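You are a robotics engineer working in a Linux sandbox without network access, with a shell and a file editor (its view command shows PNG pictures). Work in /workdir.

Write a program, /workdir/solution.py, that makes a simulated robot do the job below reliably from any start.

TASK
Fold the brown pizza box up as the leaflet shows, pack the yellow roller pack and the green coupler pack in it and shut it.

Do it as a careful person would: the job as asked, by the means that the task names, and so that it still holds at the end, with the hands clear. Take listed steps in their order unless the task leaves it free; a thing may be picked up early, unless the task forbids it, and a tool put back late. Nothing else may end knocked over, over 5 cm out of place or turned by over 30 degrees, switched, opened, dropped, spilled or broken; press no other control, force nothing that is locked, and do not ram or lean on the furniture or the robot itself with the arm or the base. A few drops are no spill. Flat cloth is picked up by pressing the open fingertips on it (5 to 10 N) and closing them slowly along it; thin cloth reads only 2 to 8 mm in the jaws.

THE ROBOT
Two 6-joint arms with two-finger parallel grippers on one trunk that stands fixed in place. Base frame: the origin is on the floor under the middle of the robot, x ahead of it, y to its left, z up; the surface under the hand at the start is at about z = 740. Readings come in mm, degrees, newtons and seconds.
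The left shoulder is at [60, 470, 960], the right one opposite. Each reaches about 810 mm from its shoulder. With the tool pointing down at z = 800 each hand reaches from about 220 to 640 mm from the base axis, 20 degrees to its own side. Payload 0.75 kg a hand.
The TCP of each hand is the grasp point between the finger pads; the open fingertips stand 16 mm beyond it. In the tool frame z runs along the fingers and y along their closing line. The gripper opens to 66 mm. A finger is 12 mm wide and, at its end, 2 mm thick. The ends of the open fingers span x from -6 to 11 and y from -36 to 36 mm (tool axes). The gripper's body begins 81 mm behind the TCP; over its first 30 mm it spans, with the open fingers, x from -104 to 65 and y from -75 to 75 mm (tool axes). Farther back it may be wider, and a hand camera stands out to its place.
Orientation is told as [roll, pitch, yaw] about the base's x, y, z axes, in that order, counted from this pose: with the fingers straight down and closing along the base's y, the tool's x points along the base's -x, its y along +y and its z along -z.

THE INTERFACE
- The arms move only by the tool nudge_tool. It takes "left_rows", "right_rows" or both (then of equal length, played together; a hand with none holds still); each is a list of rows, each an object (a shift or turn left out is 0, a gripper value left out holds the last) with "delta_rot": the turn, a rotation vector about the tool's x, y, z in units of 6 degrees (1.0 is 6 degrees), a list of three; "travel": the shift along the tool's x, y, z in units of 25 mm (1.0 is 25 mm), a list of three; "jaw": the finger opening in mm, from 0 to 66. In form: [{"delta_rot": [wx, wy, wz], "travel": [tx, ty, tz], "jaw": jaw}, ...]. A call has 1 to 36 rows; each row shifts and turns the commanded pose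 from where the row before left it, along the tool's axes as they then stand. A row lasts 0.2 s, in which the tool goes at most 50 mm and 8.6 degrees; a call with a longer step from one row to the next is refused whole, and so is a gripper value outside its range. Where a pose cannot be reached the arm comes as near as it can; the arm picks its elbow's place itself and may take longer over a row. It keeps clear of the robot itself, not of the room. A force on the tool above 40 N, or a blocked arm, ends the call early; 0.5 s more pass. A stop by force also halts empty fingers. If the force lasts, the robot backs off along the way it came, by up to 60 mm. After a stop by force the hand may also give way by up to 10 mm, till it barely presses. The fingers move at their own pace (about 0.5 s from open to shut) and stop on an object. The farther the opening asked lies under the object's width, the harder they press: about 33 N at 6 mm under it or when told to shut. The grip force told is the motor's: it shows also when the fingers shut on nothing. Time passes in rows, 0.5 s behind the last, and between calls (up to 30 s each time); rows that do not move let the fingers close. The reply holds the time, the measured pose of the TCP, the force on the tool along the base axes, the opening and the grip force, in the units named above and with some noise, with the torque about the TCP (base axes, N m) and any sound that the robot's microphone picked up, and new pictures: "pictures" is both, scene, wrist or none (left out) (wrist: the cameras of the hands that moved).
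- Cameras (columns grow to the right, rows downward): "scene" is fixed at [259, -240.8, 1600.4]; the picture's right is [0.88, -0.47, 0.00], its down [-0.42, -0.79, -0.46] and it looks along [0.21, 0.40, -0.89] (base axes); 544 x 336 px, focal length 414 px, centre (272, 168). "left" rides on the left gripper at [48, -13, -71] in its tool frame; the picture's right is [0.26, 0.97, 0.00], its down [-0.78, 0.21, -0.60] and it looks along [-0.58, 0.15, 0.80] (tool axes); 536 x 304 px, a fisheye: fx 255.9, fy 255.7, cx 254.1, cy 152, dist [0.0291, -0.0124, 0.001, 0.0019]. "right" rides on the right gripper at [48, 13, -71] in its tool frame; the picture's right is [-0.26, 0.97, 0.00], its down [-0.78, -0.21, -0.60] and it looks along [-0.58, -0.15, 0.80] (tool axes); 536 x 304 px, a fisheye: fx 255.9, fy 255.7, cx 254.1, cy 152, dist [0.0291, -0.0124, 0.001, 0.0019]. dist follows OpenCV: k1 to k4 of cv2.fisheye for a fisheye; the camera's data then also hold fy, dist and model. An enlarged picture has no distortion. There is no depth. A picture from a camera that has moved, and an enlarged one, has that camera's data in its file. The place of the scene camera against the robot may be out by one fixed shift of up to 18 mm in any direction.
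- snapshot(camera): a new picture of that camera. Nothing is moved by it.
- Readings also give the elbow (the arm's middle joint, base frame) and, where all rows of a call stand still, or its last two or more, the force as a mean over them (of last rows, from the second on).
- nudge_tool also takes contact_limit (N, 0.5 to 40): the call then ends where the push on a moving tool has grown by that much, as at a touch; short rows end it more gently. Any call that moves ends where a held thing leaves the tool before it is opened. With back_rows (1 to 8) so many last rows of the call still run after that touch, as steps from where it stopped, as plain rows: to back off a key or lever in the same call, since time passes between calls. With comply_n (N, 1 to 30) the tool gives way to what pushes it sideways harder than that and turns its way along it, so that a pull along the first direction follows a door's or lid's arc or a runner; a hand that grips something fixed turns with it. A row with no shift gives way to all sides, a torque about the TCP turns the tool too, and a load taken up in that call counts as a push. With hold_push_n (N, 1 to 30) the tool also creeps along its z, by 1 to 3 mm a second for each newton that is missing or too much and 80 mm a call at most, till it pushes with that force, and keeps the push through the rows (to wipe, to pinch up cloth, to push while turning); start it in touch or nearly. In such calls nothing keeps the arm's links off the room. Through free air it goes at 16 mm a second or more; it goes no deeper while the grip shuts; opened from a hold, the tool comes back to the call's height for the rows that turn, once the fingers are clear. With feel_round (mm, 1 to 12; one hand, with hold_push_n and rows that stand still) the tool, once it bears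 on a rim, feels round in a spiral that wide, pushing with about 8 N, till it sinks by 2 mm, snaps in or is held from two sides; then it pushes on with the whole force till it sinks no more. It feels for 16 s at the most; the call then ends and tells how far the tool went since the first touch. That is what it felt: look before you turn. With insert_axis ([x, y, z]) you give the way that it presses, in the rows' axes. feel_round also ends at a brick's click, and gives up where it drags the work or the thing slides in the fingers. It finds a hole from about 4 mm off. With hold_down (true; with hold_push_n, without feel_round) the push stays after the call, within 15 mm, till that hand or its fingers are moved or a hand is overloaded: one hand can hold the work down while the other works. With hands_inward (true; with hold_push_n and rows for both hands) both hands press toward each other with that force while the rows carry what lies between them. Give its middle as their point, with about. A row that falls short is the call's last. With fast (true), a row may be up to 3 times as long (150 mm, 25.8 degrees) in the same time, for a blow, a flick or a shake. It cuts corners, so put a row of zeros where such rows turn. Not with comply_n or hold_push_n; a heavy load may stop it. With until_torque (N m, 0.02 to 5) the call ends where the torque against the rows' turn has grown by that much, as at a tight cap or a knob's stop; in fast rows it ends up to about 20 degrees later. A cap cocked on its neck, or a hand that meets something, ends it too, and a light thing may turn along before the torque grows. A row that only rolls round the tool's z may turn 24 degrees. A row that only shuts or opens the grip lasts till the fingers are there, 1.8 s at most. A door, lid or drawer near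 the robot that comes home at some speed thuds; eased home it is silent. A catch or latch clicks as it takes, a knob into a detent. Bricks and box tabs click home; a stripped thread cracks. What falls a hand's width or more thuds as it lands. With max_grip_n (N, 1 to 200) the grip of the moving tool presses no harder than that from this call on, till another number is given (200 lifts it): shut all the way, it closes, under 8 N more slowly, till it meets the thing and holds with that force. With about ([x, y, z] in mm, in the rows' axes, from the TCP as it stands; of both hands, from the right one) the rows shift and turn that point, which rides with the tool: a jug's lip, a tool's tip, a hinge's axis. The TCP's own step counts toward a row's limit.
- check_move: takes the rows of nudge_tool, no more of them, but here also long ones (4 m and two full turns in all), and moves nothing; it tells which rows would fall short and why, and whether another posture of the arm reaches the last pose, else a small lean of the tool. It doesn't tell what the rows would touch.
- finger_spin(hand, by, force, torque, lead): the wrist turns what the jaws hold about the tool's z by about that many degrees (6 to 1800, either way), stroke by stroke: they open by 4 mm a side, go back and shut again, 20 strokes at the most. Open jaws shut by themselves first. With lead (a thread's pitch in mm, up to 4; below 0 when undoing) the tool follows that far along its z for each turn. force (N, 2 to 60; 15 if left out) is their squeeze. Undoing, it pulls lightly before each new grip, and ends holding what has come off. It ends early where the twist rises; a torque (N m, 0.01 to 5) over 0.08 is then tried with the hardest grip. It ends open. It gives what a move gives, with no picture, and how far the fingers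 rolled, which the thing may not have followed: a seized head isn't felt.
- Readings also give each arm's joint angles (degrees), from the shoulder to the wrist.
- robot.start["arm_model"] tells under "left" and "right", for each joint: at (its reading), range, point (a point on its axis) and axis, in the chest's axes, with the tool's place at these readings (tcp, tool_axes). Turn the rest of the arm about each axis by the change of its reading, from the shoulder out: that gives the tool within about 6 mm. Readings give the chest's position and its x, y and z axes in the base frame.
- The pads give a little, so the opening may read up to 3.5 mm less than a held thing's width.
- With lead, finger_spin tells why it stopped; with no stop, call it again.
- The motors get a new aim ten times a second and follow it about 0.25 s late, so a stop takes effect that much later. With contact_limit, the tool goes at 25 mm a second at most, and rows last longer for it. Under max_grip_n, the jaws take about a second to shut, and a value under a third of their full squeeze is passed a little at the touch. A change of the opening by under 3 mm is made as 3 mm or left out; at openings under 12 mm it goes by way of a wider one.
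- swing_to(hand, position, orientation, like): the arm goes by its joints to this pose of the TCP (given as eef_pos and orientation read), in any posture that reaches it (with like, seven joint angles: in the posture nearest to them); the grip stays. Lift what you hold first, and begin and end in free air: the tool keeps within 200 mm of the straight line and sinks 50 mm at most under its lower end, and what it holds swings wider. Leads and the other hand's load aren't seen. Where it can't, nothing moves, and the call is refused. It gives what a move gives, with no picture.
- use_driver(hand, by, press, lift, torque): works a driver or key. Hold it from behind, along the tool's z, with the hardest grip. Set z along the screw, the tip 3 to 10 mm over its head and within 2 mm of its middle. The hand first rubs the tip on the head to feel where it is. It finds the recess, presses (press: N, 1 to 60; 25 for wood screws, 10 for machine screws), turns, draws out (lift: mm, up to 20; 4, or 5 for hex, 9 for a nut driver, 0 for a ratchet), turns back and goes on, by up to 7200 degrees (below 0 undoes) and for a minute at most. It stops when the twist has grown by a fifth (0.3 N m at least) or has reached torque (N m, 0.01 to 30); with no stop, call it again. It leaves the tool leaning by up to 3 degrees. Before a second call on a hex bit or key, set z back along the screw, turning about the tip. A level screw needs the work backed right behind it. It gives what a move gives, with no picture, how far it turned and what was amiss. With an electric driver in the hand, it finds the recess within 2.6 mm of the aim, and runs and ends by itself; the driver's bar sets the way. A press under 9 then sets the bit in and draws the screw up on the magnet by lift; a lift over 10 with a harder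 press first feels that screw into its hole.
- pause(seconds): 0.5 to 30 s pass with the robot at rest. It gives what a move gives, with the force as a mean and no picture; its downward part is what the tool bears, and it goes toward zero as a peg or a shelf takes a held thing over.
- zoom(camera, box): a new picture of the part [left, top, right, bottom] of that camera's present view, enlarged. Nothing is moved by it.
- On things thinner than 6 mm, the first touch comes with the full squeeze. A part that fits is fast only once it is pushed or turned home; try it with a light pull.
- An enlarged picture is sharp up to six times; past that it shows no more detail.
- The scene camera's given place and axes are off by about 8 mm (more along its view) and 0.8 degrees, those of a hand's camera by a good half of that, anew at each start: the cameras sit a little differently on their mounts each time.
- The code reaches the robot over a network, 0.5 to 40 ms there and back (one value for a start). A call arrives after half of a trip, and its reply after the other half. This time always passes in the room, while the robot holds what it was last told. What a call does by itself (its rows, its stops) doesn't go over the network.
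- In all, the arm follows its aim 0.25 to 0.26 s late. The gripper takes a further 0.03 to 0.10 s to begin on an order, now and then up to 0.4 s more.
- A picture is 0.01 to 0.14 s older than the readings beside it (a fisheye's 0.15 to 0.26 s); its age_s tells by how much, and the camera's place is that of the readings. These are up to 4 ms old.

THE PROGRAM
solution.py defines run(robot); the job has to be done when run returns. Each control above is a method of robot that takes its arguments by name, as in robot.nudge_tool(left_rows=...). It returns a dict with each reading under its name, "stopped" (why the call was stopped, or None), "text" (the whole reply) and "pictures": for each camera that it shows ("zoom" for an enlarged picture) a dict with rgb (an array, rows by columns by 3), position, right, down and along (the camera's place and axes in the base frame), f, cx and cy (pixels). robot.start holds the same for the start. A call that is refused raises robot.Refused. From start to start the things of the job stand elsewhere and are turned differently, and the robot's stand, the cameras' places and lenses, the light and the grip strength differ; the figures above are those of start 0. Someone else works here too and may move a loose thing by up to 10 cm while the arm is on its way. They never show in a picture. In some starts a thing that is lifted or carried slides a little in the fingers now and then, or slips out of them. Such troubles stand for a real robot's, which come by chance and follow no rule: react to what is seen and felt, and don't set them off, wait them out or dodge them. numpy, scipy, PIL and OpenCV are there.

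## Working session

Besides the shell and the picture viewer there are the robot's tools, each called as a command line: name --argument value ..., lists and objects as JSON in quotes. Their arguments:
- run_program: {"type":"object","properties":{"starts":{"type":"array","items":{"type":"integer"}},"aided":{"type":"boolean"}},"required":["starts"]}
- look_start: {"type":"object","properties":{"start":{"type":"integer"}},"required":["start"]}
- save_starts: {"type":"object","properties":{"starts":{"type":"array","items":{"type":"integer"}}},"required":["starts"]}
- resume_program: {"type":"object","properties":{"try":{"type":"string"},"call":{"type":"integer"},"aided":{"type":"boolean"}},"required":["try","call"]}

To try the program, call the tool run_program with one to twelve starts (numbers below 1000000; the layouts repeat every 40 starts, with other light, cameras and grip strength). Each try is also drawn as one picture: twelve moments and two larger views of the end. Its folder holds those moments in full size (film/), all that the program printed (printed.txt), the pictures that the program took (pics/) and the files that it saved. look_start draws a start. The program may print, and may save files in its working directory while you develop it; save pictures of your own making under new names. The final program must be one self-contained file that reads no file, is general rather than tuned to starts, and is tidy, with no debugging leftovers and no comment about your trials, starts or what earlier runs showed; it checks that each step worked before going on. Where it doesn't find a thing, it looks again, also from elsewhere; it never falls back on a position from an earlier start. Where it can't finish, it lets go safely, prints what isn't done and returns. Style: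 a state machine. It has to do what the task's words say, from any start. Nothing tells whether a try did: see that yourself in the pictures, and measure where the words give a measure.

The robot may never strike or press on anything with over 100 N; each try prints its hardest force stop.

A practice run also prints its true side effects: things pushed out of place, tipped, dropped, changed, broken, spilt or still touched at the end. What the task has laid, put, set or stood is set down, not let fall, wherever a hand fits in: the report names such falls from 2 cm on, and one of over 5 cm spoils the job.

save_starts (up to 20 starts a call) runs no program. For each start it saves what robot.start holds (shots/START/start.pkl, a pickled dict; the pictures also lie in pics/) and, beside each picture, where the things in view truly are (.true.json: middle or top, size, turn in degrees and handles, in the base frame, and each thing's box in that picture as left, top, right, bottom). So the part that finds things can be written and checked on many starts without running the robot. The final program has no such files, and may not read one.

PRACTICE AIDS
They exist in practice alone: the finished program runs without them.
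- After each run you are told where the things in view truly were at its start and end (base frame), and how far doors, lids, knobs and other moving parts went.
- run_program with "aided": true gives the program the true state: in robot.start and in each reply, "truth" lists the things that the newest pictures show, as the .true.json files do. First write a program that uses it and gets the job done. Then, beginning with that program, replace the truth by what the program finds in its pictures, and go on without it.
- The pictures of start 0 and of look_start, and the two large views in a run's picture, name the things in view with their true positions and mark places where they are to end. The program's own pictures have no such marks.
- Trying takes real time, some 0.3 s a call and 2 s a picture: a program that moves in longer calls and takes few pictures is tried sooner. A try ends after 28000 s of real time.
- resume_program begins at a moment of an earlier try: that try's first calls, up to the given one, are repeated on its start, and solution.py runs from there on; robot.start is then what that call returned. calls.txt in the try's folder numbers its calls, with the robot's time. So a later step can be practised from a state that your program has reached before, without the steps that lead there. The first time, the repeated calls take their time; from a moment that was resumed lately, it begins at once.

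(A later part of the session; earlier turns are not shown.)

```bash
cd /workdir && cat src/d_see.py && cat lab.py
```

```text
# ---------------------------------------------------------------- pictures

def sample(image, pixels):
    """Bilinear samples of an image; zero outside it."""
    grid = (pixels.reshape(-1, pixels.shape[-2], 2) - 0.5).astype(np.float32)
    return cv2.remap(image, grid, None, cv2.INTER_LINEAR).reshape(pixels.shape[:-1] + image.shape[2:])


def steepest_fall(image, pixels, normals, reach, usable=None):
    """For each pixel, where along its normal the image falls most steeply, and by how much."""
    offsets = np.arange(-reach - 1, reach + 1.01, 0.5)
    line = pixels[:, None] + offsets[None, :, None] * normals[:, None]
    along = normals[:, None, ::-1] * [1, -1]
    profile = sum(sample(image, line + k * along) for k in (-1, 0, 1)) / 3
    fall = profile[:, :-2] - profile[:, 2:]
    if usable is not None:
        good = sample(usable, line) > 0.99
        fall = fall * (good[:, :-2] & good[:, 2:] & good[:, [len(offsets) // 2]])
    best = np.clip(fall.argmax(axis=1), 1, fall.shape[1] - 2)
    a, b, c = (fall[np.arange(len(best)), best + k] for k in (-1, 0, 1))
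    peak = offsets[best + 1] + 0.5 * np.clip(0.5 * (a - c) / np.minimum(a - 2 * b + c, -1e-6), -1, 1)
    return pixels + peak[:, None] * normals, np.where((a > 0) & (c > 0), b, 0)


class View:
    """A picture, the pose of its camera (right, down, along) and how far that pose is trusted."""

    def __init__(self, picture, blind=None, doubt=(1.0, 0.2)):
        self.rgb = picture["rgb"].astype(np.float32)
        self.lens = {key: picture[key] for key in ("f", "fy", "cx", "cy", "dist") if key in picture}
        self.told = shift(*picture["position"])
        self.told[:3, :3] = Rotation.from_matrix(np.c_[picture["right"], picture["down"], picture["along"]]).as_matrix()
        self.pose = self.told
        self.doubt = np.repeat(doubt, 3)
        self.brightness = cv2.GaussianBlur(self.rgb.max(axis=2), (0, 0), 0.7)
        self.warmth = cv2.GaussianBlur(self.rgb[..., 0] - self.rgb[..., 2], (0, 0), 0.7)
        self.usable = np.ones_like(self.warmth) if blind is None else 1 - blind.astype(np.float32)
        self.evidence = self.rim_usable = self.contrast = self.grey = None

    def project(self, points, pose=None):
        x, y, z = np.moveaxis(apply(invert(self.pose if pose is None else pose), points), -1, 0)
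        lens = self.lens
        if "dist" in lens:
            radius = np.hypot(x, y) + 1e-9
            angle = np.minimum(np.arctan2(radius, z), 1.5)
            scale = angle * (1 + sum(k * angle ** (2 * n + 2) for n, k in enumerate(lens["dist"]))) / radius
        else:
            scale = 1 / np.maximum(z, 1.0)
        return np.stack([lens["cx"] + lens["f"] * scale * x, lens["cy"] + lens.get("fy", lens["f"]) * scale * y], -1)

    def rays(self, stride):
        """The directions in which the middles of square patches of an undistorted picture look."""
        v, u = (np.indices(np.array(self.warmth.shape) // stride) + 0.5) * stride
        lens = self.lens
        return unit(np.dstack([u - lens["cx"], v - lens["cy"], np.full(u.shape, lens["f"])]) @ self.pose[:3, :3].T)

    def normals(self, points, along, outward, pose=None):
        """The pixels of points on an edge, and the edge's outward normals there."""
        pixels = self.project(points, pose)
        normals = unit(self.project(points + 0.1 * along, pose) - pixels)[:, ::-1] * [1, -1]
        sense = np.sum(normals * (self.project(points + 0.1 * outward, pose) - pixels), axis=1, keepdims=True)
        return pixels, normals * np.sign(sense)

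    def draw(self, outlines, pose=None):
        mask = np.zeros(self.warmth.shape, np.uint8)
        corners = np.round(np.clip(self.project(np.vstack(outlines), pose) - 0.5, -2000, 2000) * 16).astype(np.int32)
        for polygon in np.split(corners, np.cumsum([len(outline) for outline in outlines])[:-1]):
            cv2.fillPoly(mask, [polygon], 1, shift=4)
        return mask

    def classify(self, card=None):
        """Rate each pixel from 1 (brown card) to -1 (table); dark grey things, as the arms, rate 0."""
        colour = self.warmth / (self.brightness + 8)
        lit = (self.usable > 0) & (self.brightness > 0.35 * np.percentile(self.brightness, 90))
        near = np.ones_like(lit) if card is None else cv2.dilate(card, np.ones((61, 61), np.uint8)) > 0
        if (lit & near).sum() < 2000:
            near = np.ones_like(lit)
        values = colour[lit & near]
        low, high = np.percentile(values, [8, 92])
        for _ in range(4):
            split = (low + high) / 2
            low, high = np.median(values[values <= split]), np.median(values[values >= split])
        high = max(high, low + 0.2)
        rating = np.clip((colour - (low + high) / 2) / (0.3 * (high - low)), -1, 1)
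        table = np.percentile(self.brightness[lit & near & (rating < 0)], 70)
        trust = np.clip((self.brightness / table - np.where(rating > 0, 0.12, 0.55)) / 0.15, 0, 1)
        coloured = self.rgb[..., 1] > 1.15 * self.rgb[..., 0] + 25
        self.evidence = (rating * trust * self.usable * ~coloured).astype(np.float32)
        dark = ((rating < 0) & (self.brightness < 0.4 * table)).astype(np.uint8)
        robot = cv2.dilate(cv2.morphologyEx(dark, cv2.MORPH_OPEN, np.ones((5, 5), np.uint8)), np.ones((7, 7), np.uint8))
        self.rim_usable = self.usable * (1 - robot)
        self.contrast = (high - low) * table
        self.grey = np.median(self.rgb[lit & near & (rating < -0.5)], axis=0)

    def pick_out(self, name, grey):
        """Rate each pixel from 1 (a pack's colour) to -1, given the table's colour; glare and deep shade rate about 0."""
        rgb = cv2.GaussianBlur(self.rgb, (0, 0), 0.8)
        colour = rgb / (grey + np.clip((rgb[..., 1:2] - 235) / 20, 0, 1) * (grey.mean() - grey))
        red, green, blue = np.moveaxis(colour / (colour.max(axis=2, keepdims=True) + 0.02), 2, 0)
        if name.startswith("yellow"):
            rating = np.minimum((2 * green - red - blue - 0.24) / 0.06, (red - 0.85 * green) / 0.05)
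        else:
            rating = (green - np.maximum(red, blue) - 0.11) / 0.06
        glare = ((colour[..., 1] > 1.17) | (rgb[..., 1] > 248)) & (green > 0.9 * red)
        self.evidence = np.float32(np.clip(rating, np.where(glare | (colour.max(axis=2) < 0.2), -0.1, -1), 1) * self.usable)

    def overlap(self, outlines, pose=None):
        return float(self.evidence.ravel() @ self.draw(outlines, pose).ravel())

    def find_rim(self, box, pose, reach):
        """Match the box's visible rim samples with edges: their numbers, the edge pixels, normals and weights."""
        eye = pose[:3, 3]
        points, outward = box.rim(eye)
        along = np.cross(outward, box.panels()[RIM_OWNER, :3, 2])
        away = unit(np.cross(along, points - eye))
        steep = np.sum(away * outward, axis=1)
        behind = box.first_hit(eye, points + 3.5 * away * np.sign(steep)[:, None])
        clear = (box.first_hit(eye, points) > -2) & (behind > 12) & (abs(steep) > 0.15)
        numbers = np.flatnonzero(clear)
        if not len(numbers):
            return numbers, np.zeros((0, 2)), np.zeros((0, 2)), np.zeros(0)
        pixels, normals = self.normals(points[numbers], along[numbers], outward[numbers], pose)
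        edges, fall = steepest_fall(self.warmth, pixels, normals, reach, self.rim_usable)
        found = fall > 0.08 * self.contrast
        weights = np.where(np.isinf(behind[numbers]), 1.0, 0.5)
        return numbers[found], edges[found], normals[found], weights[found]


def descend(score, spreads, rounds=3):
    """Maximise a score from zero by searching each value in turn, over ever finer grids."""
    values, active = np.zeros(len(spreads)), np.flatnonzero(spreads)
    for fineness in 0.5 ** np.arange(rounds):
        for k in active:
            trials = [values + np.eye(len(values))[k] * step * spreads[k] * fineness
                      for step in (0, -0.4, 0.4, -0.8, 0.8, -1.2, 1.2, -1.8, 1.8, -2.4, 2.4)]
            values = max(trials, key=score)
    return values


def refine(box, spreads, views, start, reaches):
    """Fit the box and small twists of the cameras to the edges in the views.

    The unknowns are the box's values and six for each view; spreads and the views' doubts are their priors.
    Returns the unknowns, their information matrix and the share of the rim samples that fit.
    """
    prior = np.concatenate([spreads] + [view.doubt for view in views])
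    active, count = np.flatnonzero(prior), len(spreads)

    def state(x):
        poses = [view.pose @ twist(x[count + 6 * k:count + 6 * k + 6]) for k, view in enumerate(views)]
        return Box(box.values + x[:count]), poses

    def misses(x, matches):
        moved, poses = state(x)
        return np.concatenate([np.sum((view.project(moved.rim(pose[:3, 3])[0][numbers], pose) - edges) * normals, 1)
                               for view, pose, (numbers, edges, normals, _) in zip(views, poses, matches)])

    x = start.copy()
    for reach in reaches:
        moved, poses = state(x)
        matches = [view.find_rim(moved, pose, reach) for view, pose in zip(views, poses)]
        weights = np.concatenate([match[3] for match in matches])
        miss = misses(x, matches)
        slopes = np.array([(misses(x + np.eye(len(x))[k] * 0.01, matches) - miss) / 0.01 for k in active]).T
        step = np.zeros(len(active))
        for _ in range(4):
            trust = weights / (1 + ((miss + slopes @ step) / (reach / 4)) ** 2) / 0.7 ** 2
            information = (slopes.T * trust) @ slopes + np.diag(prior[active] ** -2.0)
            step = -np.linalg.solve(information, (slopes.T * trust) @ miss + x[active] / prior[active] ** 2)
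        x[active] += step
    return x, information, int(np.sum(abs(miss + slopes @ step) < 0.8))


def locate_camera(view, box, search):
    """The pose of a view's camera against the flat blank, its information matrix and the edges that fit."""
    outlines = box.outlines()
    view.classify(view.draw(outlines))

    def score(turns):
        return view.overlap(outlines, view.pose @ twist(np.r_[0, 0, 0, turns]))

    span = np.linspace(-search, search, 11)
    coarse = max((np.array([a, b, 0.0]) for a in span for b in span), key=score)
    turns = coarse + descend(lambda v: score(coarse + v), search * np.array([0.12, 0.12, 0.2]))
    fixed = np.zeros(len(box.values))
    x, information, fitting = refine(box, fixed, [view], np.r_[fixed, 0, 0, 0, turns], (14, 11, 8, 6, 4, 2.5, 2))
    return view.pose @ twist(x[-6:]), information, fitting


def finger_edges(gap):
    """The outlines of the fingers' ends as a hand camera sees them: points, directions along and outward."""
    rows = []
    for s in (-1, 1):
        y = s * (gap / 2 + 0.6)
        far, near = np.array([-0.333, s * 0.086, -1]), np.array([0.22, s * 0.377, -1])
        rows += [([TIP_X - TIP_HALF, y, TIP_Z] + d * far, far, (-1, -s, 0)) for d in np.arange(2, 40, 3)]
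        rows += [([TIP_X + TIP_HALF, y, TIP_Z] + d * near, near, (1, 0.2 * s, 0.3)) for d in np.arange(2, 26, 2)]
        rows += [((TIP_X + x, y, TIP_Z), X, (0, -s, 0.3)) for x in np.linspace(-4, 4, 6)]
    return [np.array(column, float) for column in zip(*rows)]


def match_fingers(view, brightness, told, gap):
    """Find the open fingers in a hand camera that is told to sit at a pose in the tool frame.

    Returns the camera's twist from there, and a function that gives the misses in pixels for any twist.
    """
    points, along, outward = finger_edges(gap)
    dark = -cv2.GaussianBlur(np.minimum(brightness, 110), (0, 0), 1.5)
    _, normals = view.normals(points, along, outward, told)
    shifts = np.mgrid[-16:16.1:1.5, -16:16.1:1.5, -20:20.1:2.5].reshape(3, -1).T
    pixels = view.project(points - shifts[:, None], told)
    score = (sample(dark, pixels - 3 * normals) - sample(dark, pixels + 3 * normals)).sum(axis=1)
    mount = np.r_[shifts[score.argmax()] @ told[:3, :3], 0, 0, 0]
    for reach in (5, 3, 2):
        pixels, normals = view.normals(points, along, outward, told @ twist(mount))
        edges, fall = steepest_fall(-brightness, pixels, normals, reach)

        def misses(v):
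            return np.sum((view.project(points, told @ twist(v)) - edges) * normals, axis=1)[fall > 6]

        mount = least_squares(lambda v: np.r_[misses(v) / 0.3, v[:3] / 8, v[3:] / 0.4], mount, loss="cauchy").x
    return mount, misses


def hidden_by_fingers(brightness):
    """The pixels of a hand camera that are dark in every picture: the fingers and the lens's rim."""
    dark = (brightness < 0.5 * np.median(brightness[:80])).astype(np.uint8)
    dark = cv2.morphologyEx(dark, cv2.MORPH_CLOSE, np.ones((25, 25), np.uint8))
    return cv2.dilate(dark, np.ones((7, 7), np.uint8)) > 0


def find_shape(views, shapes, middle, height, reach, cell, size, least=-1.0):
    """The best of some shapes, each a list of outlines around a middle, over all shifts up to some size.

    Returns its number, its shift and a score, to which each view gives up to 1; evidence counts down to least.
    """
    span = np.arange(-reach - size * cell / 2, reach + size * cell / 2 + 1, cell)
    plane = np.stack([*np.meshgrid(middle[0] + span, middle[1] + span), np.full((len(span),) * 2, height)], axis=-1)
    seen, best = [np.maximum(sample(view.evidence, view.project(plane)), least) for view in views], (-np.inf,)
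    for number, outlines in enumerate(shapes):
        scores = 0
        for view, evidence in zip(views, seen):
            eye, shape = view.pose[:3, 3], np.zeros((size, size), np.uint8)
            for outline in outlines:
                shadow = eye + (outline - eye) * (height - eye[2]) / (outline[:, 2:] - eye[2])
                cv2.fillPoly(shape, [np.round((shadow[:, :2] - middle) / cell + size / 2).astype(np.int32)], 1)
            template = np.float32(3.0 * shape - 2.0 * cv2.dilate(shape, np.ones((9, 9), np.uint8)))
            scores = scores + cv2.matchTemplate(evidence, template, cv2.TM_CCORR) / max(1.0, abs(template).sum())
        _, score, _, cells = cv2.minMaxLoc(scores)
        best = max(best, (score, number, cells))
    return best[1], cell * np.array(best[2]) - reach, best[0]


def find_box(views, box, reach, turns):
    """The box's place in some views, from its shape, and the score for it."""
    for view in views:
        view.classify(view.draw(box.outlines()) if reach < 200 else None)
    yaws = box["yaw"] + np.arange(-turns, turns + 0.1, 2)
    shapes = [box.placed(*box.place[:2], yaw).outlines() for yaw in yaws]
    number, moved, score = find_shape(views, shapes, box.place[:2], TABLE + CARD, reach, 5.0, 170)
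    return box.placed(*box.place[:2] + moved, yaws[number]), score


def find_pack(views, name, middle, reach):
    """A pack's place in some views that have it picked out, and the score for it."""
    packs = [Pack(name, (*middle, yaw, TABLE + 6)) for yaw in range(-90, 90, 10)]
    number, moved, score = find_shape(views, [pack.outlines() for pack in packs], middle, TABLE + 20, reach, 2.0, 70, 0.0)
    return Pack(name, packs[number].place + (*moved, 0, 0)), score
"""development wrapper: logging, truth, checkpoints"""
import sys, os, pickle, time, traceback, glob, gzip
sys.path.insert(0,'/workdir')
import numpy as np, cv2
import build
open('/workdir/main.py','w').write(build.source()) if open('/workdir/main.py').read()!=build.source() else None
import main as M
from main import *
np.set_printoptions(precision=1,suppress=True,linewidth=220)
F=None; OPT=dict(peek=False,override=True,stop=None,verbose=True)
def log(*a):
    global F
    if F is None: F=open('log.txt','w')
    print(*[round(float(x),1) if isinstance(x,(float,np.floating)) else x for x in a],file=F,flush=True)
def short(n):
    n=n.replace('brown pizza box','').strip().replace('left','near').replace('right','far').replace(' side',' wall').replace('lid wing','wing')
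    return {'':'box','front wall':'front','wall top':'top','inner wall':'inner','back wall':'back','lid flap':'flap'}.get(n,n)
def abbr(k): return ''.join(w[0] for w in k.split()).upper()+('g' if 'wing' in k else '') if ' ' in k else k
class Spy:
    def __init__(s,robot,n=0):
        s.r=robot; s.start=robot.start; s.Refused=robot.Refused; s.n=n; s.T={}; s.fresh={}; s.time=robot.start.get('time',0); s.note(robot.start); s.t0=time.time()
    def note(s,r):
        if r.get('truth'):
            s.fresh={short(t['name']):t for t in r['truth']}; s.T.update(s.fresh)
            for k in s.fresh: s.T[k]['seen']=s.n
        s.time=r.get('time',s.time)
    def __getattr__(s,name):
        f=getattr(s.r,name)
        def g(**k):
            r=f(**k); s.n+=1; s.note(r)
            extra=[l for l in r['text'].split('\n') if l and not l.startswith(('left_','right_','chest','time','left joints','right joints','stops so far'))]
            if extra and name not in('zoom','snapshot'): log('  !',s.n,name,' | '.join(extra)[:260])
            return r
        return g
    def box(s):
        b=M.Box(); t=s.T['box']; nom={'near wall':(-91.5,0),'far wall':(91.5,0),'back':(0,81.6),'front':(0,-81.6)}
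        nm=[k for k in nom if k in s.T and s.T[k]['seen']>=t['seen']-2]
        A=np.array([(0,0)]+[nom[k] for k in nm],float); B=np.array([t['centre'][:2]]+[s.T[k]['pivot'][:2] for k in nm])
        yaw=np.angle(np.sum(((B-B.mean(0))@[1,1j])*((A-A.mean(0))@[1,1j]).conj()))/M.RAD if len(nm)>1 else t['yaw']
        b.values[:2]=B.mean(0)-M.turn(M.Z,yaw)[:2,:2]@A.mean(0); b.values[2]=yaw
        for k in M.CREASES:
            if k in s.T: b.values[b.NAMES.index(k)]=s.T[k]['now']
        return b
    def angles(s,names=None): return ' '.join(f"{abbr(k)}={s.T[k]['now']:.0f}{'?'*(s.T[k]['seen']<s.n-3)}" for k in names or M.CREASES if k in s.T and (names or abs(s.T[k]['now'])>1.5))+(f" tilt={s.T['box']['tilt']}" if s.T.get('box',{}).get('tilt') else '')
def slim(view):
    v=M.View.__new__(M.View); v.__dict__.update({k:x for k,x in view.__dict__.items() if k in('lens','told','pose','doubt')}); v.png=cv2.imencode('.png',view.rgb.astype(np.uint8))[1]; v.mask=np.packbits(view.usable>0.5); return v
def fat(v):
    rgb=cv2.imdecode(v.png,1); w=M.View(dict(rgb=rgb,position=v.told[:3,3],right=v.told[:3,0],down=v.told[:3,1],along=v.told[:3,2],**v.lens)); w.pose,w.doubt=v.pose,v.doubt
    w.usable=np.unpackbits(v.mask)[:w.warmth.size].reshape(w.warmth.shape).astype(np.float32); return w
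def mark(job):
    spy=job.link.robot; job.link.robot=None; st=job.link.state; job.link.state={k:v for k,v in st.items() if k!='pictures'}; tries=job.tries; job.tries=M.Counter(); done=job.done; job.done=[]
    pickle.dump(dict(job=job,n=spy.n,T=spy.T),gzip.open(f'mark_{spy.n}.pkl','wb',1))
    job.link.robot=spy; job.link.state=st; job.tries=tries; job.done=done
def loadmark(run,n): return pickle.load(gzip.open(glob.glob(f'/workdir/runs/{run}'+('' if run[-1]=='/' else '*/')+f'mark_{n}.pkl')[0],'rb'))
def restore(robot,run,n):
    d=loadmark(run,n); job=d['job']; spy=Spy(robot,d['n']); spy.T={**d['T'],**spy.T}; job.link.robot=spy; job.link.arms=job.arms
    if 'left_eef_pos' in robot.start: job.link.state=robot.start
    job.box=M.Box(job.box.values); job.done=getattr(job,"done",[]); job.jamming=getattr(job,"jamming",[]); job.planner.room.snag=(lambda s: s if s is not None and len(s)==2 else None)(getattr(job.planner.room,"snag",None))
    for a in job.arms: a.holder=None
    if not hasattr(job.sight,'backdrops'):
        job.sight.backdrops={}
        for name in job.sight.lenses: job.sight.note_backdrop(name,spy.box())
    return job
def overlay(view,things,name=None):
    im=np.ascontiguousarray(view.rgb[...,::-1].astype(np.uint8)); im[view.usable<0.5,2]=90
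    for thing,c in zip(things if isinstance(things,list) else [things],((255,80,0),(0,0,255))):
        for o in thing.outlines(): cv2.polylines(im,[np.round(np.clip(view.project(o)-0.5,-2000,2000)*16).astype(np.int32)],True,c,1,cv2.LINE_AA,4)
    if name: cv2.imwrite(name+'.png',im)
    return im
def guard(f,*a):
    try: f(*a)
    except Exception: log(traceback.format_exc()); print('FAILED',traceback.format_exc()[-300:])
def describe(m):
    p=m.keys[1][0]; return f"{type(m).__name__} {','.join(map(abbr,m.creases))} tip{apply(p,tip()).round().astype(int)} z{(p[:3,2]*10).round().astype(int)} y{(p[:3,1]*10).round().astype(int)}"
class Stop(BaseException): pass
WATCH=[None]; HELD=[None,None]
def note(tag,job,*a):
    if tag=='plan':
        b=a[0]
        if len(b)>1: WATCH[0]=list(dict.fromkeys(tuple(b[3].creases)+tuple(t for t in b[3].touches if t in CREASES)+(('back','lid') if 'lid' in b[3].touches or 'flap' in b[3].touches else ())))
        log('plan',b[0],*([b[1],b[2].name,describe(b[3]),'crowd',b[3].crowding,'hold',describe(b[4])[5:] if b[4] else None] if len(b)>1 else [])); return
    if tag=='route':
        best=max(t[0] for t in a[1])
        if best<min(a[0],8): log('  tight route',job.name,a[0],[round(t[0]) for t in a[1]])
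        return
    spy=job.link.robot; aided='box' in spy.T
    if tag=='state':
        name=a[0][1].__name__; log('==',spy.n,name,*map(abbr,a[0][2:]),'t',round(spy.time),round(time.time()-spy.t0))
        if job.planner: mark(job)
        if OPT['stop'] and OPT['stop'](job,name): raise Stop
    elif tag=='trouble': log('TROUBLE',a[0])
    elif tag=='prepared':
        log('prepared',job.box.place,'err',job.box.place-spy.box().place if aided else '',a[0],a[1]); pickle.dump((job.box.values,[slim(v) for s in a[2].values() for _,v in s]),open(f'survey{spy.n:03d}.pkl','wb'))
    elif tag=='look':
        views,fit,before,outcome,creases,reach=a; n0=spy.n-3
        for k in creases if aided else ():
            if k not in spy.T or spy.T[k]['seen']<=n0:
                b=spy.box().folded({c:job.box[c] for c in creases}); job.sight.close_up('scene',b.outlines()[list(PANELS).index(k)],4)
        tb=spy.box() if aided else None
        pickle.dump(dict(views=[slim(v) for v in views],before=before.values,outcome=outcome and outcome.values,creases=creases,reach=reach,est=job.box.values,true=tb and tb.values,fresh=[k for k in spy.T if spy.T[k]['seen']>n0]),open(f'look_{spy.n:04d}.pkl','wb'))
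        est=' '.join(f"{abbr(k)}={job.box[k]:.0f}±{d:.1f}" for k,d in track.doubts.items() if k in M.CREASES)
        log(' ',spy.n,'look',job.box.place,*(['err',job.box.place-tb.place] if aided else []),'fit',fit,est,*(['|',' '.join(f"{abbr(k)}={tb[k]:.0f}{'?'*(spy.T.get(k,{}).get('seen',0)<=n0)}" for k in creases)] if aided and creases else []))
        if aided and OPT['override']:
            bad=[k for k in creases if abs(job.box[k]-tb[k])>6 and spy.T.get(k,{}).get('seen',0)>n0]
            if bad or job.box.distance(tb)>12: log('OVERRIDE',bad); job.box=Box(np.r_[tb.place if job.box.distance(tb)>8 else job.box.place,job.box.folded({k:tb[k] for k in bad}).values[3:]])
    elif tag=='shift': log('shift',a[0].name,describe(a[1]),a[2][0],'->',a[2][-1])
    elif tag in('search','inspect'):
        t=spy.T.get(a[0].name); log(' ',spy.n,tag,a[0].place,round(a[1],2),*([t['centre'],t['yaw'],t['foot_top_z'][0],t['tilt']] if t else []))
        pickle.dump(dict(views=[slim(v) for v in a[2]],name=a[0].name,est=a[0].place,true=t,greys=job.sight.greys),open(f'{tag}_{spy.n:04d}.pkl','wb'))
    else:
        arm=a[0]; P=M.invert(job.box.frame())@arm.pose(); rest=list(a[1:])
        if rest and isinstance(rest[0],Move): rest[:2]=[[round(rest[0].keys[rest[1]][2][n]) for n in WATCH[0] or ()]]
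        peek=OPT['peek'] is True or OPT['peek'] and tag in OPT['peek']
        if not OPT['verbose'] and not peek and tag in('insist','play','closing') and np.linalg.norm(arm.force())<30: return
        if peek: v=job.sight.close_up('scene',np.vstack([M.apply(arm.pose(),[[0,0,0]]),M.apply(job.box.frame(),[[0,0,0]])]),40); cv2.imwrite(f'pk{spy.n:04d}.png',v.rgb[...,::-1].astype(np.uint8))
        if arm.holder:
            h=arm.holder; D=h.pose()@M.invert(HELD[0]); rest+=['held',job.box.frame()[:3,:3].T@(apply(h.pose(),tip())-apply(HELD[0],tip())),round(np.arctan2(D[1,0],D[0,0])/RAD,1)]
            if peek and aided: tb=spy.box(); rest+=['true',job.box.frame()[:2,:2].T@(tb.place-HELD[1].place)[:2],round(tb.place[2]-HELD[1].place[2],1)]
        if OPT.get('joints'):
            q=arm.inverse(arm.reading()); r2=lambda v: str(np.round(v,2).tolist())
            rest+=['\n          F',arm.force()@job.box.frame()[:3,:3],'cmd-read+sag',r2(arm.inverse(arm.command)-q+sag(q)),'fric',r2(friction(q)),'drag',arm.drag,'aim-j',r2(arm.aim-arm.joints()),'trim',r2(arm.trim),'load',arm.load[:3]@job.box.frame()[:3,:3]]
            OPT['joints']-=1
            if not OPT['joints']: log('    ',spy.n,tag,*rest); os._exit(0) if 0 else None
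        if tag=='pressed':
            HELD[:]=arm.pose(),spy.box() if aided else None; q=arm.inverse(arm.reading()); L=arm.leverage(q)
            rest+=['F',arm.force(),'K',-np.linalg.solve(L,(arm.inverse(arm.command)-q)*STIFFNESS)[:3],'sag',-np.linalg.solve(L,sag(q)*STIFFNESS)[:3]]
        log('    ',spy.n,tag,arm.name[0],'e',np.round((P-M.invert(job.box.frame())@arm.goal())[:3,3]).astype(int),'g',round(arm.gap(),1),'F',round(np.linalg.norm(arm.force())),*rest,*(['|',spy.angles(WATCH[0])] if peek and aided else []))
M.note=note
REC=[]; _send=M.Link.send
def send(s,targets,**o):
    before={a:a.inverse(a.reading()) for a in targets[0]}
    _send(s,targets,**o)
    for a in targets[0]: REC.append((s.robot.n,a.side,a.inverse(a.command),a.inverse(a.reading()),before[a],a.drag.copy(),a.load.copy(),a.aim.copy(),a.trim.copy(),np.r_[a.force(),np.array(s.state[a.name+'_moment'])*1000],len(targets),a.jaw))
M.Link.send=send
def go(robot,run=None,n=None,**opt):
    OPT.update(opt)
    def body():
        job=restore(robot,run,n) if run else Job(Spy(robot))
        try: job.run()
        except Stop: log('stopped')
        pickle.dump(REC,open('rec.pkl','wb'))
        log('END',job.link.robot.n,job.link.robot.angles(),'t',round(job.link.robot.time),round(time.time()-job.link.robot.t0))
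    guard(body)
def which(robot,cands):
    for run,n in cands:
        t=float([l for l in open(f'/workdir/runs/{run}/calls.txt') if l.startswith(f'{n} ')][0].split()[1])
        if abs(t-robot.start['time'])<6: return run+'/',n
    raise KeyError(robot.start['time'])
def START():
    import re
    return int(re.search(r'start(\d+)',os.getcwd())[1])
JOB=[None]; _init=M.Job.run
def _run(s): JOB[0]=s; _init(s)
M.Job.run=_run
def trace(side,names,pics=True,when=lambda arm: True):
    """log after each call of one arm"""
    inner=M.Link.send
    def send(s,targets,**o):
        inner(s,targets,**o); job=JOB[0]
        for a in targets[0]:
            if a.name==side and when(a):
                spy=s.robot; P=M.invert(job.box.frame())@a.pose()
                if pics:
                    v=job.sight.close_up('scene',np.vstack([M.apply(a.pose(),[[0,0,0]]),M.apply(job.box.frame(),[[0,100,0]])]),60); cv2.imwrite(f'pk{spy.n:04d}.png',v.rgb[...,::-1].astype(np.uint8))
                log('   T',spy.n,len(targets),'tip',apply(P,tip()),'z',P[:3,2]*10,'lag',a.lag()@job.box.frame()[:3,:3],'g',a.gap(),'F',a.force()@job.box.frame()[:3,:3],spy.angles(names))
    M.Link.send=send
```

```bash
cd /workdir && sed -n 1,92p src/i_hands.py; cat src/g_room.py
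```

```text
# ---------------------------------------------------------------- doing

class Hands:
    """The two hands at work on the box, and what is known of the box."""

    def __init__(self, robot):
        self.link = Link(robot)
        self.arms = self.link.arms
        self.sight = Sight(self.link, self.arms)
        self.planner = self.box = None
        self.done = []      # the moves made so far; another one is preferred where a step has to be repeated

    # ------------------------------------------------------------ looking

    def look(self, outcomes=(), creases=(), reach=110):
        """Bring the box's place up to date, and some creases, which are either as they were or as in an outcome."""
        guesses = [*outcomes, self.box]
        points = np.vstack([outline for box in guesses for outline in box.outlines()])
        cameras = ["scene"] + [arm.name for arm in self.arms if arm.resting()]
        views = [self.sight.close_up(name, points, 10) for name in cameras]
        if reach:
            guesses += [find_box(views, box, reach, 20)[0] for box in guesses]
        creeping = dict.fromkeys(("back", "lid"), 2.0) if self.box.slope() > 15 else {}
        before = self.box
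        seen, fitting = track(guesses, {"x": 3.0, "y": 3.0, "yaw": 1.5, **creeping, **dict.fromkeys(creases, 9.0)}, views)
        self.box = seen if len(views) == 3 or creases else self.box.placed(*seen.place)
        note("look", self, views, fitting, before, outcomes[0] if outcomes else None, creases, reach)

    # ------------------------------------------------------------ coming and going

    def way(self, move):
        return [(self.box.frame() @ pose, gap) for pose, gap, _ in move.keys]

    def toward(self, direction):
        """A direction of the box frame in the base frame."""
        return np.asarray(direction, float) @ self.box.frame()[:3, :3].T

    def travel(self, arm, pose, gap=OPEN):
        arm.travel(self.planner.route(arm, self.box, pose, gap), gap)

    def hover(self, arm, move):
        """Take a hand to a move's first key; tells whether the box is still where it was."""
        before = self.box
        self.travel(arm, *self.way(move)[0])
        self.look()
        if self.box.distance(before) < 12:
            self.box = before
            return True
        self.park(arm)
        self.look()
        return False

    def come(self, arm, move):
        """Take a hand to a move's second key."""
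        self.travel(arm, *self.way(move)[0])
        self.play(arm, move, 1, 1, mm=14)
        arm.settle(2.0)

    def park(self, arm):
        if not arm.resting():
            self.travel(arm, arm.rest)
        arm.anchor(arm.command if arm.known else arm.rest)

    def withdraw(self, arm):
        """Let go of whatever a hand holds or presses on, draw it back along its fingers and park it."""
        if arm.resting():
            return None if arm.known else self.park(arm)
        if arm.jaw < 1 and arm.gap() > 35:
            with suppress(Failure):
                arm.move(shift(z=TABLE + 6 - apply(arm.goal(), tip())[2]) @ arm.goal(), mm=5, contact_limit=10)
        with suppress(Failure):
            arm.move(arm.goal(), max_grip_n=200)
        with suppress(Failure):
            if arm.jaw < 30:
                arm.grip(max(34, arm.gap() + 9))
        with suppress(Failure):
            start = shift(z=10) @ arm.goal()
            backs = [start @ shift(z=-back) for back in (0, 20, 40, 60)]
            arm.move([pose for pose in backs if np.isfinite(arm.inverse(pose)).all()], mm=15)
        self.park(arm)

    def nudge(self, arm, by):
        """Stop pushing, and move a hand by a step of the box frame."""
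        arm.move(arm.goal())
        arm.move(shift(*self.toward(by)) @ arm.goal())

    def play(self, arm, move, first, last, push=(0, 0, 0), **options):
        """Go through a move's keys from one to another, with one push or one for each key of the move."""
        way, push = self.way(move), np.broadcast_to(push, (len(move.keys), 3))
        numbers = np.linspace(first, last, abs(last - first) + 1).round().astype(int)


# ---------------------------------------------------------------- the room

def carried(frames, points):
    """Points of the box frame in each of many frames."""
    return np.asarray(points) @ frames[:, :3, :3].swapaxes(1, 2) + frames[:, None, :3, 3]


class Room:
    """Where the table is and how high things stand on it, on a grid, as the hands' cameras saw it."""

    CELL, CLOTH = 5.0, 60.0
    GRID = np.moveaxis(np.mgrid[140:860:CELL, -600:760:CELL], 0, -1)
    LEAFLET_WIDTH, LEAFLET_TOP, LEAFLET_LEAN = 420.0, 275.0, 24.0

    def __init__(self, box, views):
        x, y = np.moveaxis(self.GRID, -1, 0)
        card = np.zeros(x.shape, np.uint8)
        for outline in box.outlines():
            cv2.fillPoly(card, [np.round((outline[:, 1::-1] - self.GRID[0, 0, ::-1]) / self.CELL).astype(np.int32)], 1)
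        bare = self.grown(card, 10) == 0
        colour = self.mosaic(views, bare & (self.grown(card, 60) > 0))
        red, green, blue = np.moveaxis(colour / colour.max(axis=-1, keepdims=True), -1, 0)
        warmth, purple = red - blue, (red + blue) / 2 - green
        things = cv2.morphologyEx(np.uint8(bare & (np.hypot(warmth, purple) > 0.2)), cv2.MORPH_OPEN, np.ones((3, 3)))
        clear = bare & (self.grown(things, 10) == 0)
        floor = np.ma.masked_array((warmth > 0.05) | (colour.max(axis=-1) < 0.4), ~clear)
        near = x[:36, 0][floor[:36, 80:210].mean(axis=1).filled(0) > 0.5].max(initial=LEDGE)
        left = y[0, 200:][floor[28:60, 200:].mean(axis=0).filled(0) > 0.5].min(initial=y.max())
        self.table = (x > near + 10) & (y < left - 10)
        cloth = cv2.morphologyEx(np.float32(self.table * (purple > 0.12) * self.CLOTH), cv2.MORPH_OPEN, np.ones((3, 3)))
        self.snag = self.find_snag(card, cloth > 0)
        solid = np.float32(np.maximum(things * self.table * (purple <= 0.12) * 28, self.leaflet(colour.min(axis=-1), clear)))
        self.heights = {margin: self.grown(np.maximum(solid, cloth), margin) for margin in (5, 20)}
        self.heights[0] = np.maximum(solid, -self.grown(-self.grown(cloth, 10), 25))
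        self.debug = colour, warmth, floor, near, left

    def grown(self, grid, margin):
        size = 2 * round(margin / self.CELL) + 1
        return cv2.dilate(grid, cv2.getStructuringElement(cv2.MORPH_ELLIPSE, (size, size)))

    def find_snag(self, card, cloth):
        """Where the cloth reaches farthest onto the card, and the middle of it near there; None if they lie apart."""
        outside, inside = (cv2.distanceTransform(part, cv2.DIST_L2, 5) * self.CELL for part in (1 - card, card))
        cells, gaps = self.GRID[cloth], (outside - inside)[cloth]
        if gaps.min(initial=np.inf) > 7.5:
            return None
        tips = cells[gaps < gaps.min() + 4]
        end = tips[np.linalg.norm(tips - cells.mean(axis=0), axis=1).argmax()]
        return np.array([end, cells[np.linalg.norm(cells - end, axis=1) < 40].mean(axis=0)])

    def mosaic(self, views, grey):
        """The table's plane in the median colours of all views, each balanced so that some cells are a grey of 1."""
        plane, layers = np.dstack([self.GRID, np.full(grey.shape, TABLE)]), []
        for view in views:
            pixels, local = view.project(plane), unit(apply(invert(view.pose), plane))
            seen = (sample(view.usable, pixels) > 0.99) & (local[..., 2] > 0.3)
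            if (seen & grey).sum() > 200:
                colour = sample(view.rgb, pixels) + 2
                layers.append(np.ma.masked_array(colour / np.median(colour[seen & grey], axis=0), np.dstack([~seen] * 3)))
        return np.ma.median(np.ma.stack(layers), axis=0).filled(1.0).astype(np.float32)

    def leaflet(self, whiteness, clear):
        """The heights of the leaflet, which leans back from the best line between grey table and white paper."""
        rise = np.clip((np.roll(whiteness, -2, axis=0) - np.roll(whiteness, 2, axis=0)) / 0.25, -0.5, 1)
        rise = np.float32(rise * np.roll(clear, 2, axis=0) * np.roll(clear, -2, axis=0) * (np.roll(whiteness, -2, axis=0) > 1))
        feet, along = np.mgrid[420:800:2.5, -400:600:self.CELL]
        best = (0.25,)
        for slant in np.arange(-24, 24.1, 1):
            points = np.dstack([feet - along * sin(slant), along * cos(slant)])
            line = sample(rise, ((points - self.GRID[0, 0]) / self.CELL + 0.5)[..., ::-1])
            score = cv2.blur(line, (int(self.LEAFLET_WIDTH / self.CELL), 3), borderType=cv2.BORDER_CONSTANT)
            at = np.unravel_index(score.argmax(), score.shape)
            best = max(best, (score[at], slant, *points[at]))
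        self.found = best
        if len(best) == 1:
            return 0
        behind, aside = np.moveaxis((self.GRID - best[2:]) @ turn(Z, best[1])[:2, :2], -1, 0)
        heights = np.minimum(8 + behind * cos(self.LEAFLET_LEAN) / sin(self.LEAFLET_LEAN), self.LEAFLET_TOP)
        return heights * (behind > 0) * (abs(aside) < self.LEAFLET_WIDTH / 2 + 20)

    def at(self, grid, points):
        cells = np.clip((points[..., :2] - self.GRID[0, 0]) / self.CELL + 0.5, 0, np.array(grid.shape) - 1).astype(int)
        return grid[cells[..., 0], cells[..., 1]]

    def hits(self, points, margin):
        """How many of each set of points come within a margin of something."""
        x, z = points[..., 0], points[..., 2] - TABLE
        ledge = (x < LEDGE + margin) & (z > 10) & (z < LEDGE_TOP + margin)
        return (ledge | (np.maximum(z, 1) < self.at(self.heights[margin], points))).sum(axis=-1)

    def crowding(self, points):
        """A cost for each set of points, for coming near something."""
        costs = 12.0 * (self.hits(points, 20) > 0)
        for margin, cost in ((5, 37.0), (0, np.inf)):
            near = np.flatnonzero(costs)
            costs[near[self.hits(points[near], margin) > 0]] = cost
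        return costs
```

```bash
cd /workdir && cat src/h_plan.py; ls runs/093_start0 | head -80 | tr '\n' ' '
```

```text
# ---------------------------------------------------------------- planning

def frames_of(places):
    x, y, yaw = np.reshape(places, (-1, 3)).T
    frames = np.tile(shift(z=TABLE), (len(x), 1, 1))
    frames[:, :2] = np.moveaxis([[cos(yaw), -sin(yaw), 0 * x, x], [sin(yaw), cos(yaw), 0 * x, y]], -1, 0)
    return frames


class Planner:
    """Chooses where the box is to lie for a step, which hand works and how, and how the other hand holds the box."""

    COARSE = block(np.arange(270, 501, 12), np.arange(0, 271, 18), np.arange(-36, 37, 9))
    FINE = block(np.arange(270, 501, 6), np.arange(-27, 271, 9), np.arange(-45, 46, 4.5))

    def __init__(self, arms, room):
        self.arms, self.room = arms, room

    def other(self, arm):
        return self.arms[arm is self.arms[0]]

    def rate_move(self, arm, move, frames):
        """The cost of a move for an arm, with the box in each of some frames."""
        costs = arm.strain(frames[:, None] @ move.poses) + move.cost
        able = np.flatnonzero(np.isfinite(costs))
        if len(able):
            costs += move.crowding
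        if len(able) and np.isfinite(move.crowding):
            costs[able] += self.room.crowding(carried(frames[able], move.points[move.points[:, 2] < 280]))
            if len(move.footing):
                costs[~self.room.at(self.room.table, carried(frames, move.footing)).all(axis=1)] = np.inf
        return np.max([costs] + [self.rate_move(arm, later, frames) for later in move.later], axis=0)

    def rate(self, arm, moves, frames):
        return np.array([self.rate_move(arm, move, frames) for move in moves]).reshape(len(moves), len(frames)).T

    @staticmethod
    def pairing(work, hold, side):
        """The cost of a move and a hold together; side is 1 if the left hand works."""
        pose, gap, _ = hold.keys[-1]
        wrists = work.poses[:, :3, 3] - HAND * work.poses[:, :3, 2]
        crossing = (side * (wrists - apply(pose, -HAND * Z))[:, 1]).min()
        if crossing < 20:
            return np.inf
        points = apply(invert(pose), np.vstack([work.points] + [
            shape.cloud[np.isin(FACE_OWNER, work.touches)][::3] for _, _, shape in work.checks[2:]]))
        apart = min(from_body(points).min(), from_fingers(points, gap).min())
        lever = abs(np.cross(work.pushes[0] - hold.spot, work.pushes[1])[2]) if work.pushes else 0.0
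        return max(0, 35 - apart) + max(0, 120 - crossing) / 8 + lever / 8 if apart > 12 and lever < 125 else np.inf

    def places(self, box, grid):
        """Where the box may be taken in a straight line, cheapest first, and the cost of taking it there."""
        def hits(places):
            return self.room.hits(carried(frames_of(places), outline), 0)

        outline = box.folded({name: max(0, box[name]) for name in CREASES}).skeleton[::2]
        places = grid[self.room.at(self.room.table, carried(frames_of(grid), FINE_OUTLINES[0][::3])).all(axis=1)]
        places = np.vstack([part[hits(part) == 0] for part in np.array_split(places, 20)])
        for share in (0.25, 0.5, 0.75):
            places = places[hits(box.place + share * (places - box.place)) <= hits([box.place]) + 1]
        costs = (10 + np.linalg.norm((places - box.place) * (1, 1, 3), axis=1) / 20 + abs(places[:, 2]) / 12
                 + np.minimum(self.room.crowding(carried(frames_of(places), box.skeleton[::2])), 50) / 2)
        order = np.argsort(costs)
        return np.vstack([box.place, places[order]]), np.r_[abs(box["yaw"]) / 12, costs[order]]

    def plan(self, box, works, holds, patience=0.0, arms=None):
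        """The best place (None for the present one), arm, move and hold; patience favours the present place."""
        best, pairs = (np.inf,), {}
        for grid in (self.COARSE, self.FINE):
            places, detours = self.places(box, grid)
            detours[1:] += patience + 200 * (self.room.snag is not None)
            for chunk, arm in product(np.split(np.arange(len(places)), range(1, len(places), 200)), arms or self.arms):
                if len(chunk) and detours[chunk[0]] < best[0]:
                    best = self.improve(best, arm, works, holds, places[chunk], detours[chunk], pairs)
            if best[0] < 65:
                break
        note("plan", box, best)
        if not np.isfinite(best[0]):
            raise Failure("the hands cannot reach it")
        return (None if np.allclose(best[1], box.place) else best[1], *best[2:])

    def improve(self, best, arm, works, holds, places, detours, pairs):
        """The better of a plan and the best one for an arm at some places."""
        frames = frames_of(places)
        work_costs = self.rate(arm, works, frames) + detours[:, None]
        hopeful = work_costs.min(axis=1) < best[0]
        if not hopeful.any():
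            return best
        hold_costs = self.rate(self.other(arm), holds, frames[hopeful]) if holds else np.zeros((hopeful.sum(), 1))
        totals = work_costs[hopeful, :, None] + hold_costs[:, None, :]
        bounds = totals.min(axis=0)
        for w, h in zip(*np.unravel_index(np.argsort(bounds, axis=None), bounds.shape)):
            if bounds[w, h] >= best[0]:
                break
            if (arm, w, h) not in pairs:
                pairs[arm, w, h] = self.pairing(works[w], holds[h], -arm.side) if holds else 0.0
            if bounds[w, h] + pairs[arm, w, h] < best[0]:
                place = places[hopeful][totals[:, w, h].argmin()]
                best = (bounds[w, h] + pairs[arm, w, h], place, arm, works[w], holds[h] if holds else None)
        return best

    def shifting(self, box, place):
        """How to take the box to a place, or part of the way: the arm, its grip or prop, and the places on the way."""
        moves = [move for side, _ in SIDES if box[side + " wall"] > 65 for move in Carry.wall(box, side)]
        for candidates, share in product((moves, Prop.on_floor(box)), (1, 0.7, 0.45)):
            places = box.place + np.outer(np.linspace(0, share, 4), place - box.place)
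            frames = frames_of(places)
            costs = np.array([self.rate(arm, candidates, frames).max(axis=0) for arm in self.arms])
            if candidates is not moves:
                heading = frames[0, :3, :3].T @ unit((frames[-1] - frames[0])[:3, 3])
                costs += [np.linalg.norm(prop.spot) / 30 + 6 * abs(heading @ prop.poses[1, :3, 1]) for prop in candidates]
            if np.isfinite(costs).any():
                a, k = np.unravel_index(costs.argmin(), costs.shape)
                return self.arms[a], candidates[k], places
        raise Failure("the box cannot be taken to where the hands reach it")

    def fetching(self, box, pack):
        """The arm that takes a pack best, and the ways to set it down that go with its possible grips."""
        picks = [Fetch.pick(box, pack, *choice) for choice in product((0, -12, 12, -24, 24, -34, 34), (-1, 1))]
        costs, arm = min(((self.rate(arm, picks, frames_of([box.place]))[0], arm) for arm in self.arms),
                         key=lambda item: item[0].min())
        puts = []
        for pick, cost in zip(picks, costs):
            for put in Fetch.puts(box, pack, *pick.choice):
                put.cost += cost
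                puts.append(put)
        return arm, puts

    def clearance(self, arm, box, path, gap):
        """How near a hand comes to the box, the other arm and the room along a path of joint angles."""
        other, limbs = self.other(arm), self.other(arm).limbs()[:30]
        things = np.vstack([apply(box.frame(), box.cloud[box.cloud[:, 2] > 6]), apply(other.goal(), hand_points(other.jaw))])
        least = np.inf
        for pose in map(arm.forward, path):
            points, hand = apply(invert(pose), things), apply(pose, hand_points(gap))
            least = min(least, from_body(points).min(), from_fingers(points, gap).min(),
                        from_body(apply(invert(pose), limbs[:, :3])).min() - 35)
            if self.room.hits(hand[hand[:, 2] > TABLE + 32], 5) or hand[:, 2].min() < TABLE + 5:
                least = min(least, 0.0)
        return least

    def route(self, arm, box, pose, gap):
        """The lowest way for a hand to a pose that keeps clear of everything."""
        end, rest = arm.inverse(pose), arm.inverse(arm.rest)
        if not np.isfinite(end).all():
            raise Failure(f"the {arm.name} hand cannot reach far enough")
        widest, tried = max(gap, arm.jaw), []
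        wanted = min(25.0, self.clearance(arm, box, [arm.aim, end], widest) - 2)
        for stops, height in product(([end], [rest, end]), (100, 160, 230, 300)):
            path = [q for a, b in zip([arm.aim, *stops], stops) for q in arm.route(a, b, height)]
            if np.isfinite(path).all():
                tried.append((self.clearance(arm, box, path, widest), path))
                if tried[-1][0] >= wanted:
                    break
        if not tried:
            raise Failure(f"the {arm.name} hand finds no way")
        note("route", arm, wanted, tried)
        return max(tried, key=lambda item: item[0])[1]
calls.txt film.png inspect_0818.pkl inspect_0821.pkl inspect_0835.pkl inspect_0863.pkl inspect_0866.pkl inspect_0879.pkl log.txt look_0078.pkl look_0091.pkl look_0094.pkl look_0101.pkl look_0136.pkl look_0139.pkl look_0153.pkl look_0156.pkl look_0163.pkl look_0198.pkl look_0201.pkl look_0208.pkl look_0230.pkl look_0233.pkl look_0238.pkl look_0258.pkl look_0261.pkl look_0273.pkl look_0276.pkl look_0283.pkl look_0304.pkl look_0307.pkl look_0321.pkl look_0324.pkl look_0331.pkl look_0351.pkl look_0354.pkl look_0370.pkl look_0373.pkl look_0379.pkl look_0412.pkl look_0415.pkl look_0428.pkl look_0431.pkl look_0438.pkl look_0463.pkl look_0466.pkl look_0481.pkl look_0484.pkl look_0491.pkl look_0532.pkl look_0535.pkl look_0548.pkl look_0551.pkl look_0558.pkl look_0597.pkl look_0600.pkl look_0607.pkl look_0631.pkl look_0634.pkl look_0641.pkl look_0662.pkl look_0665.pkl look_0672.pkl look_0694.pkl look_0697.pkl look_0704.pkl look_0725.pkl look_0728.pkl look_0734.pkl look_0766.pkl look_0769.pkl look_0776.pkl look_0796.pkl look_0802.pkl look_0816.pkl look_0828.pkl look_0842.pkl look_0848.pkl look_0861.pkl look_0871.pkl 
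```

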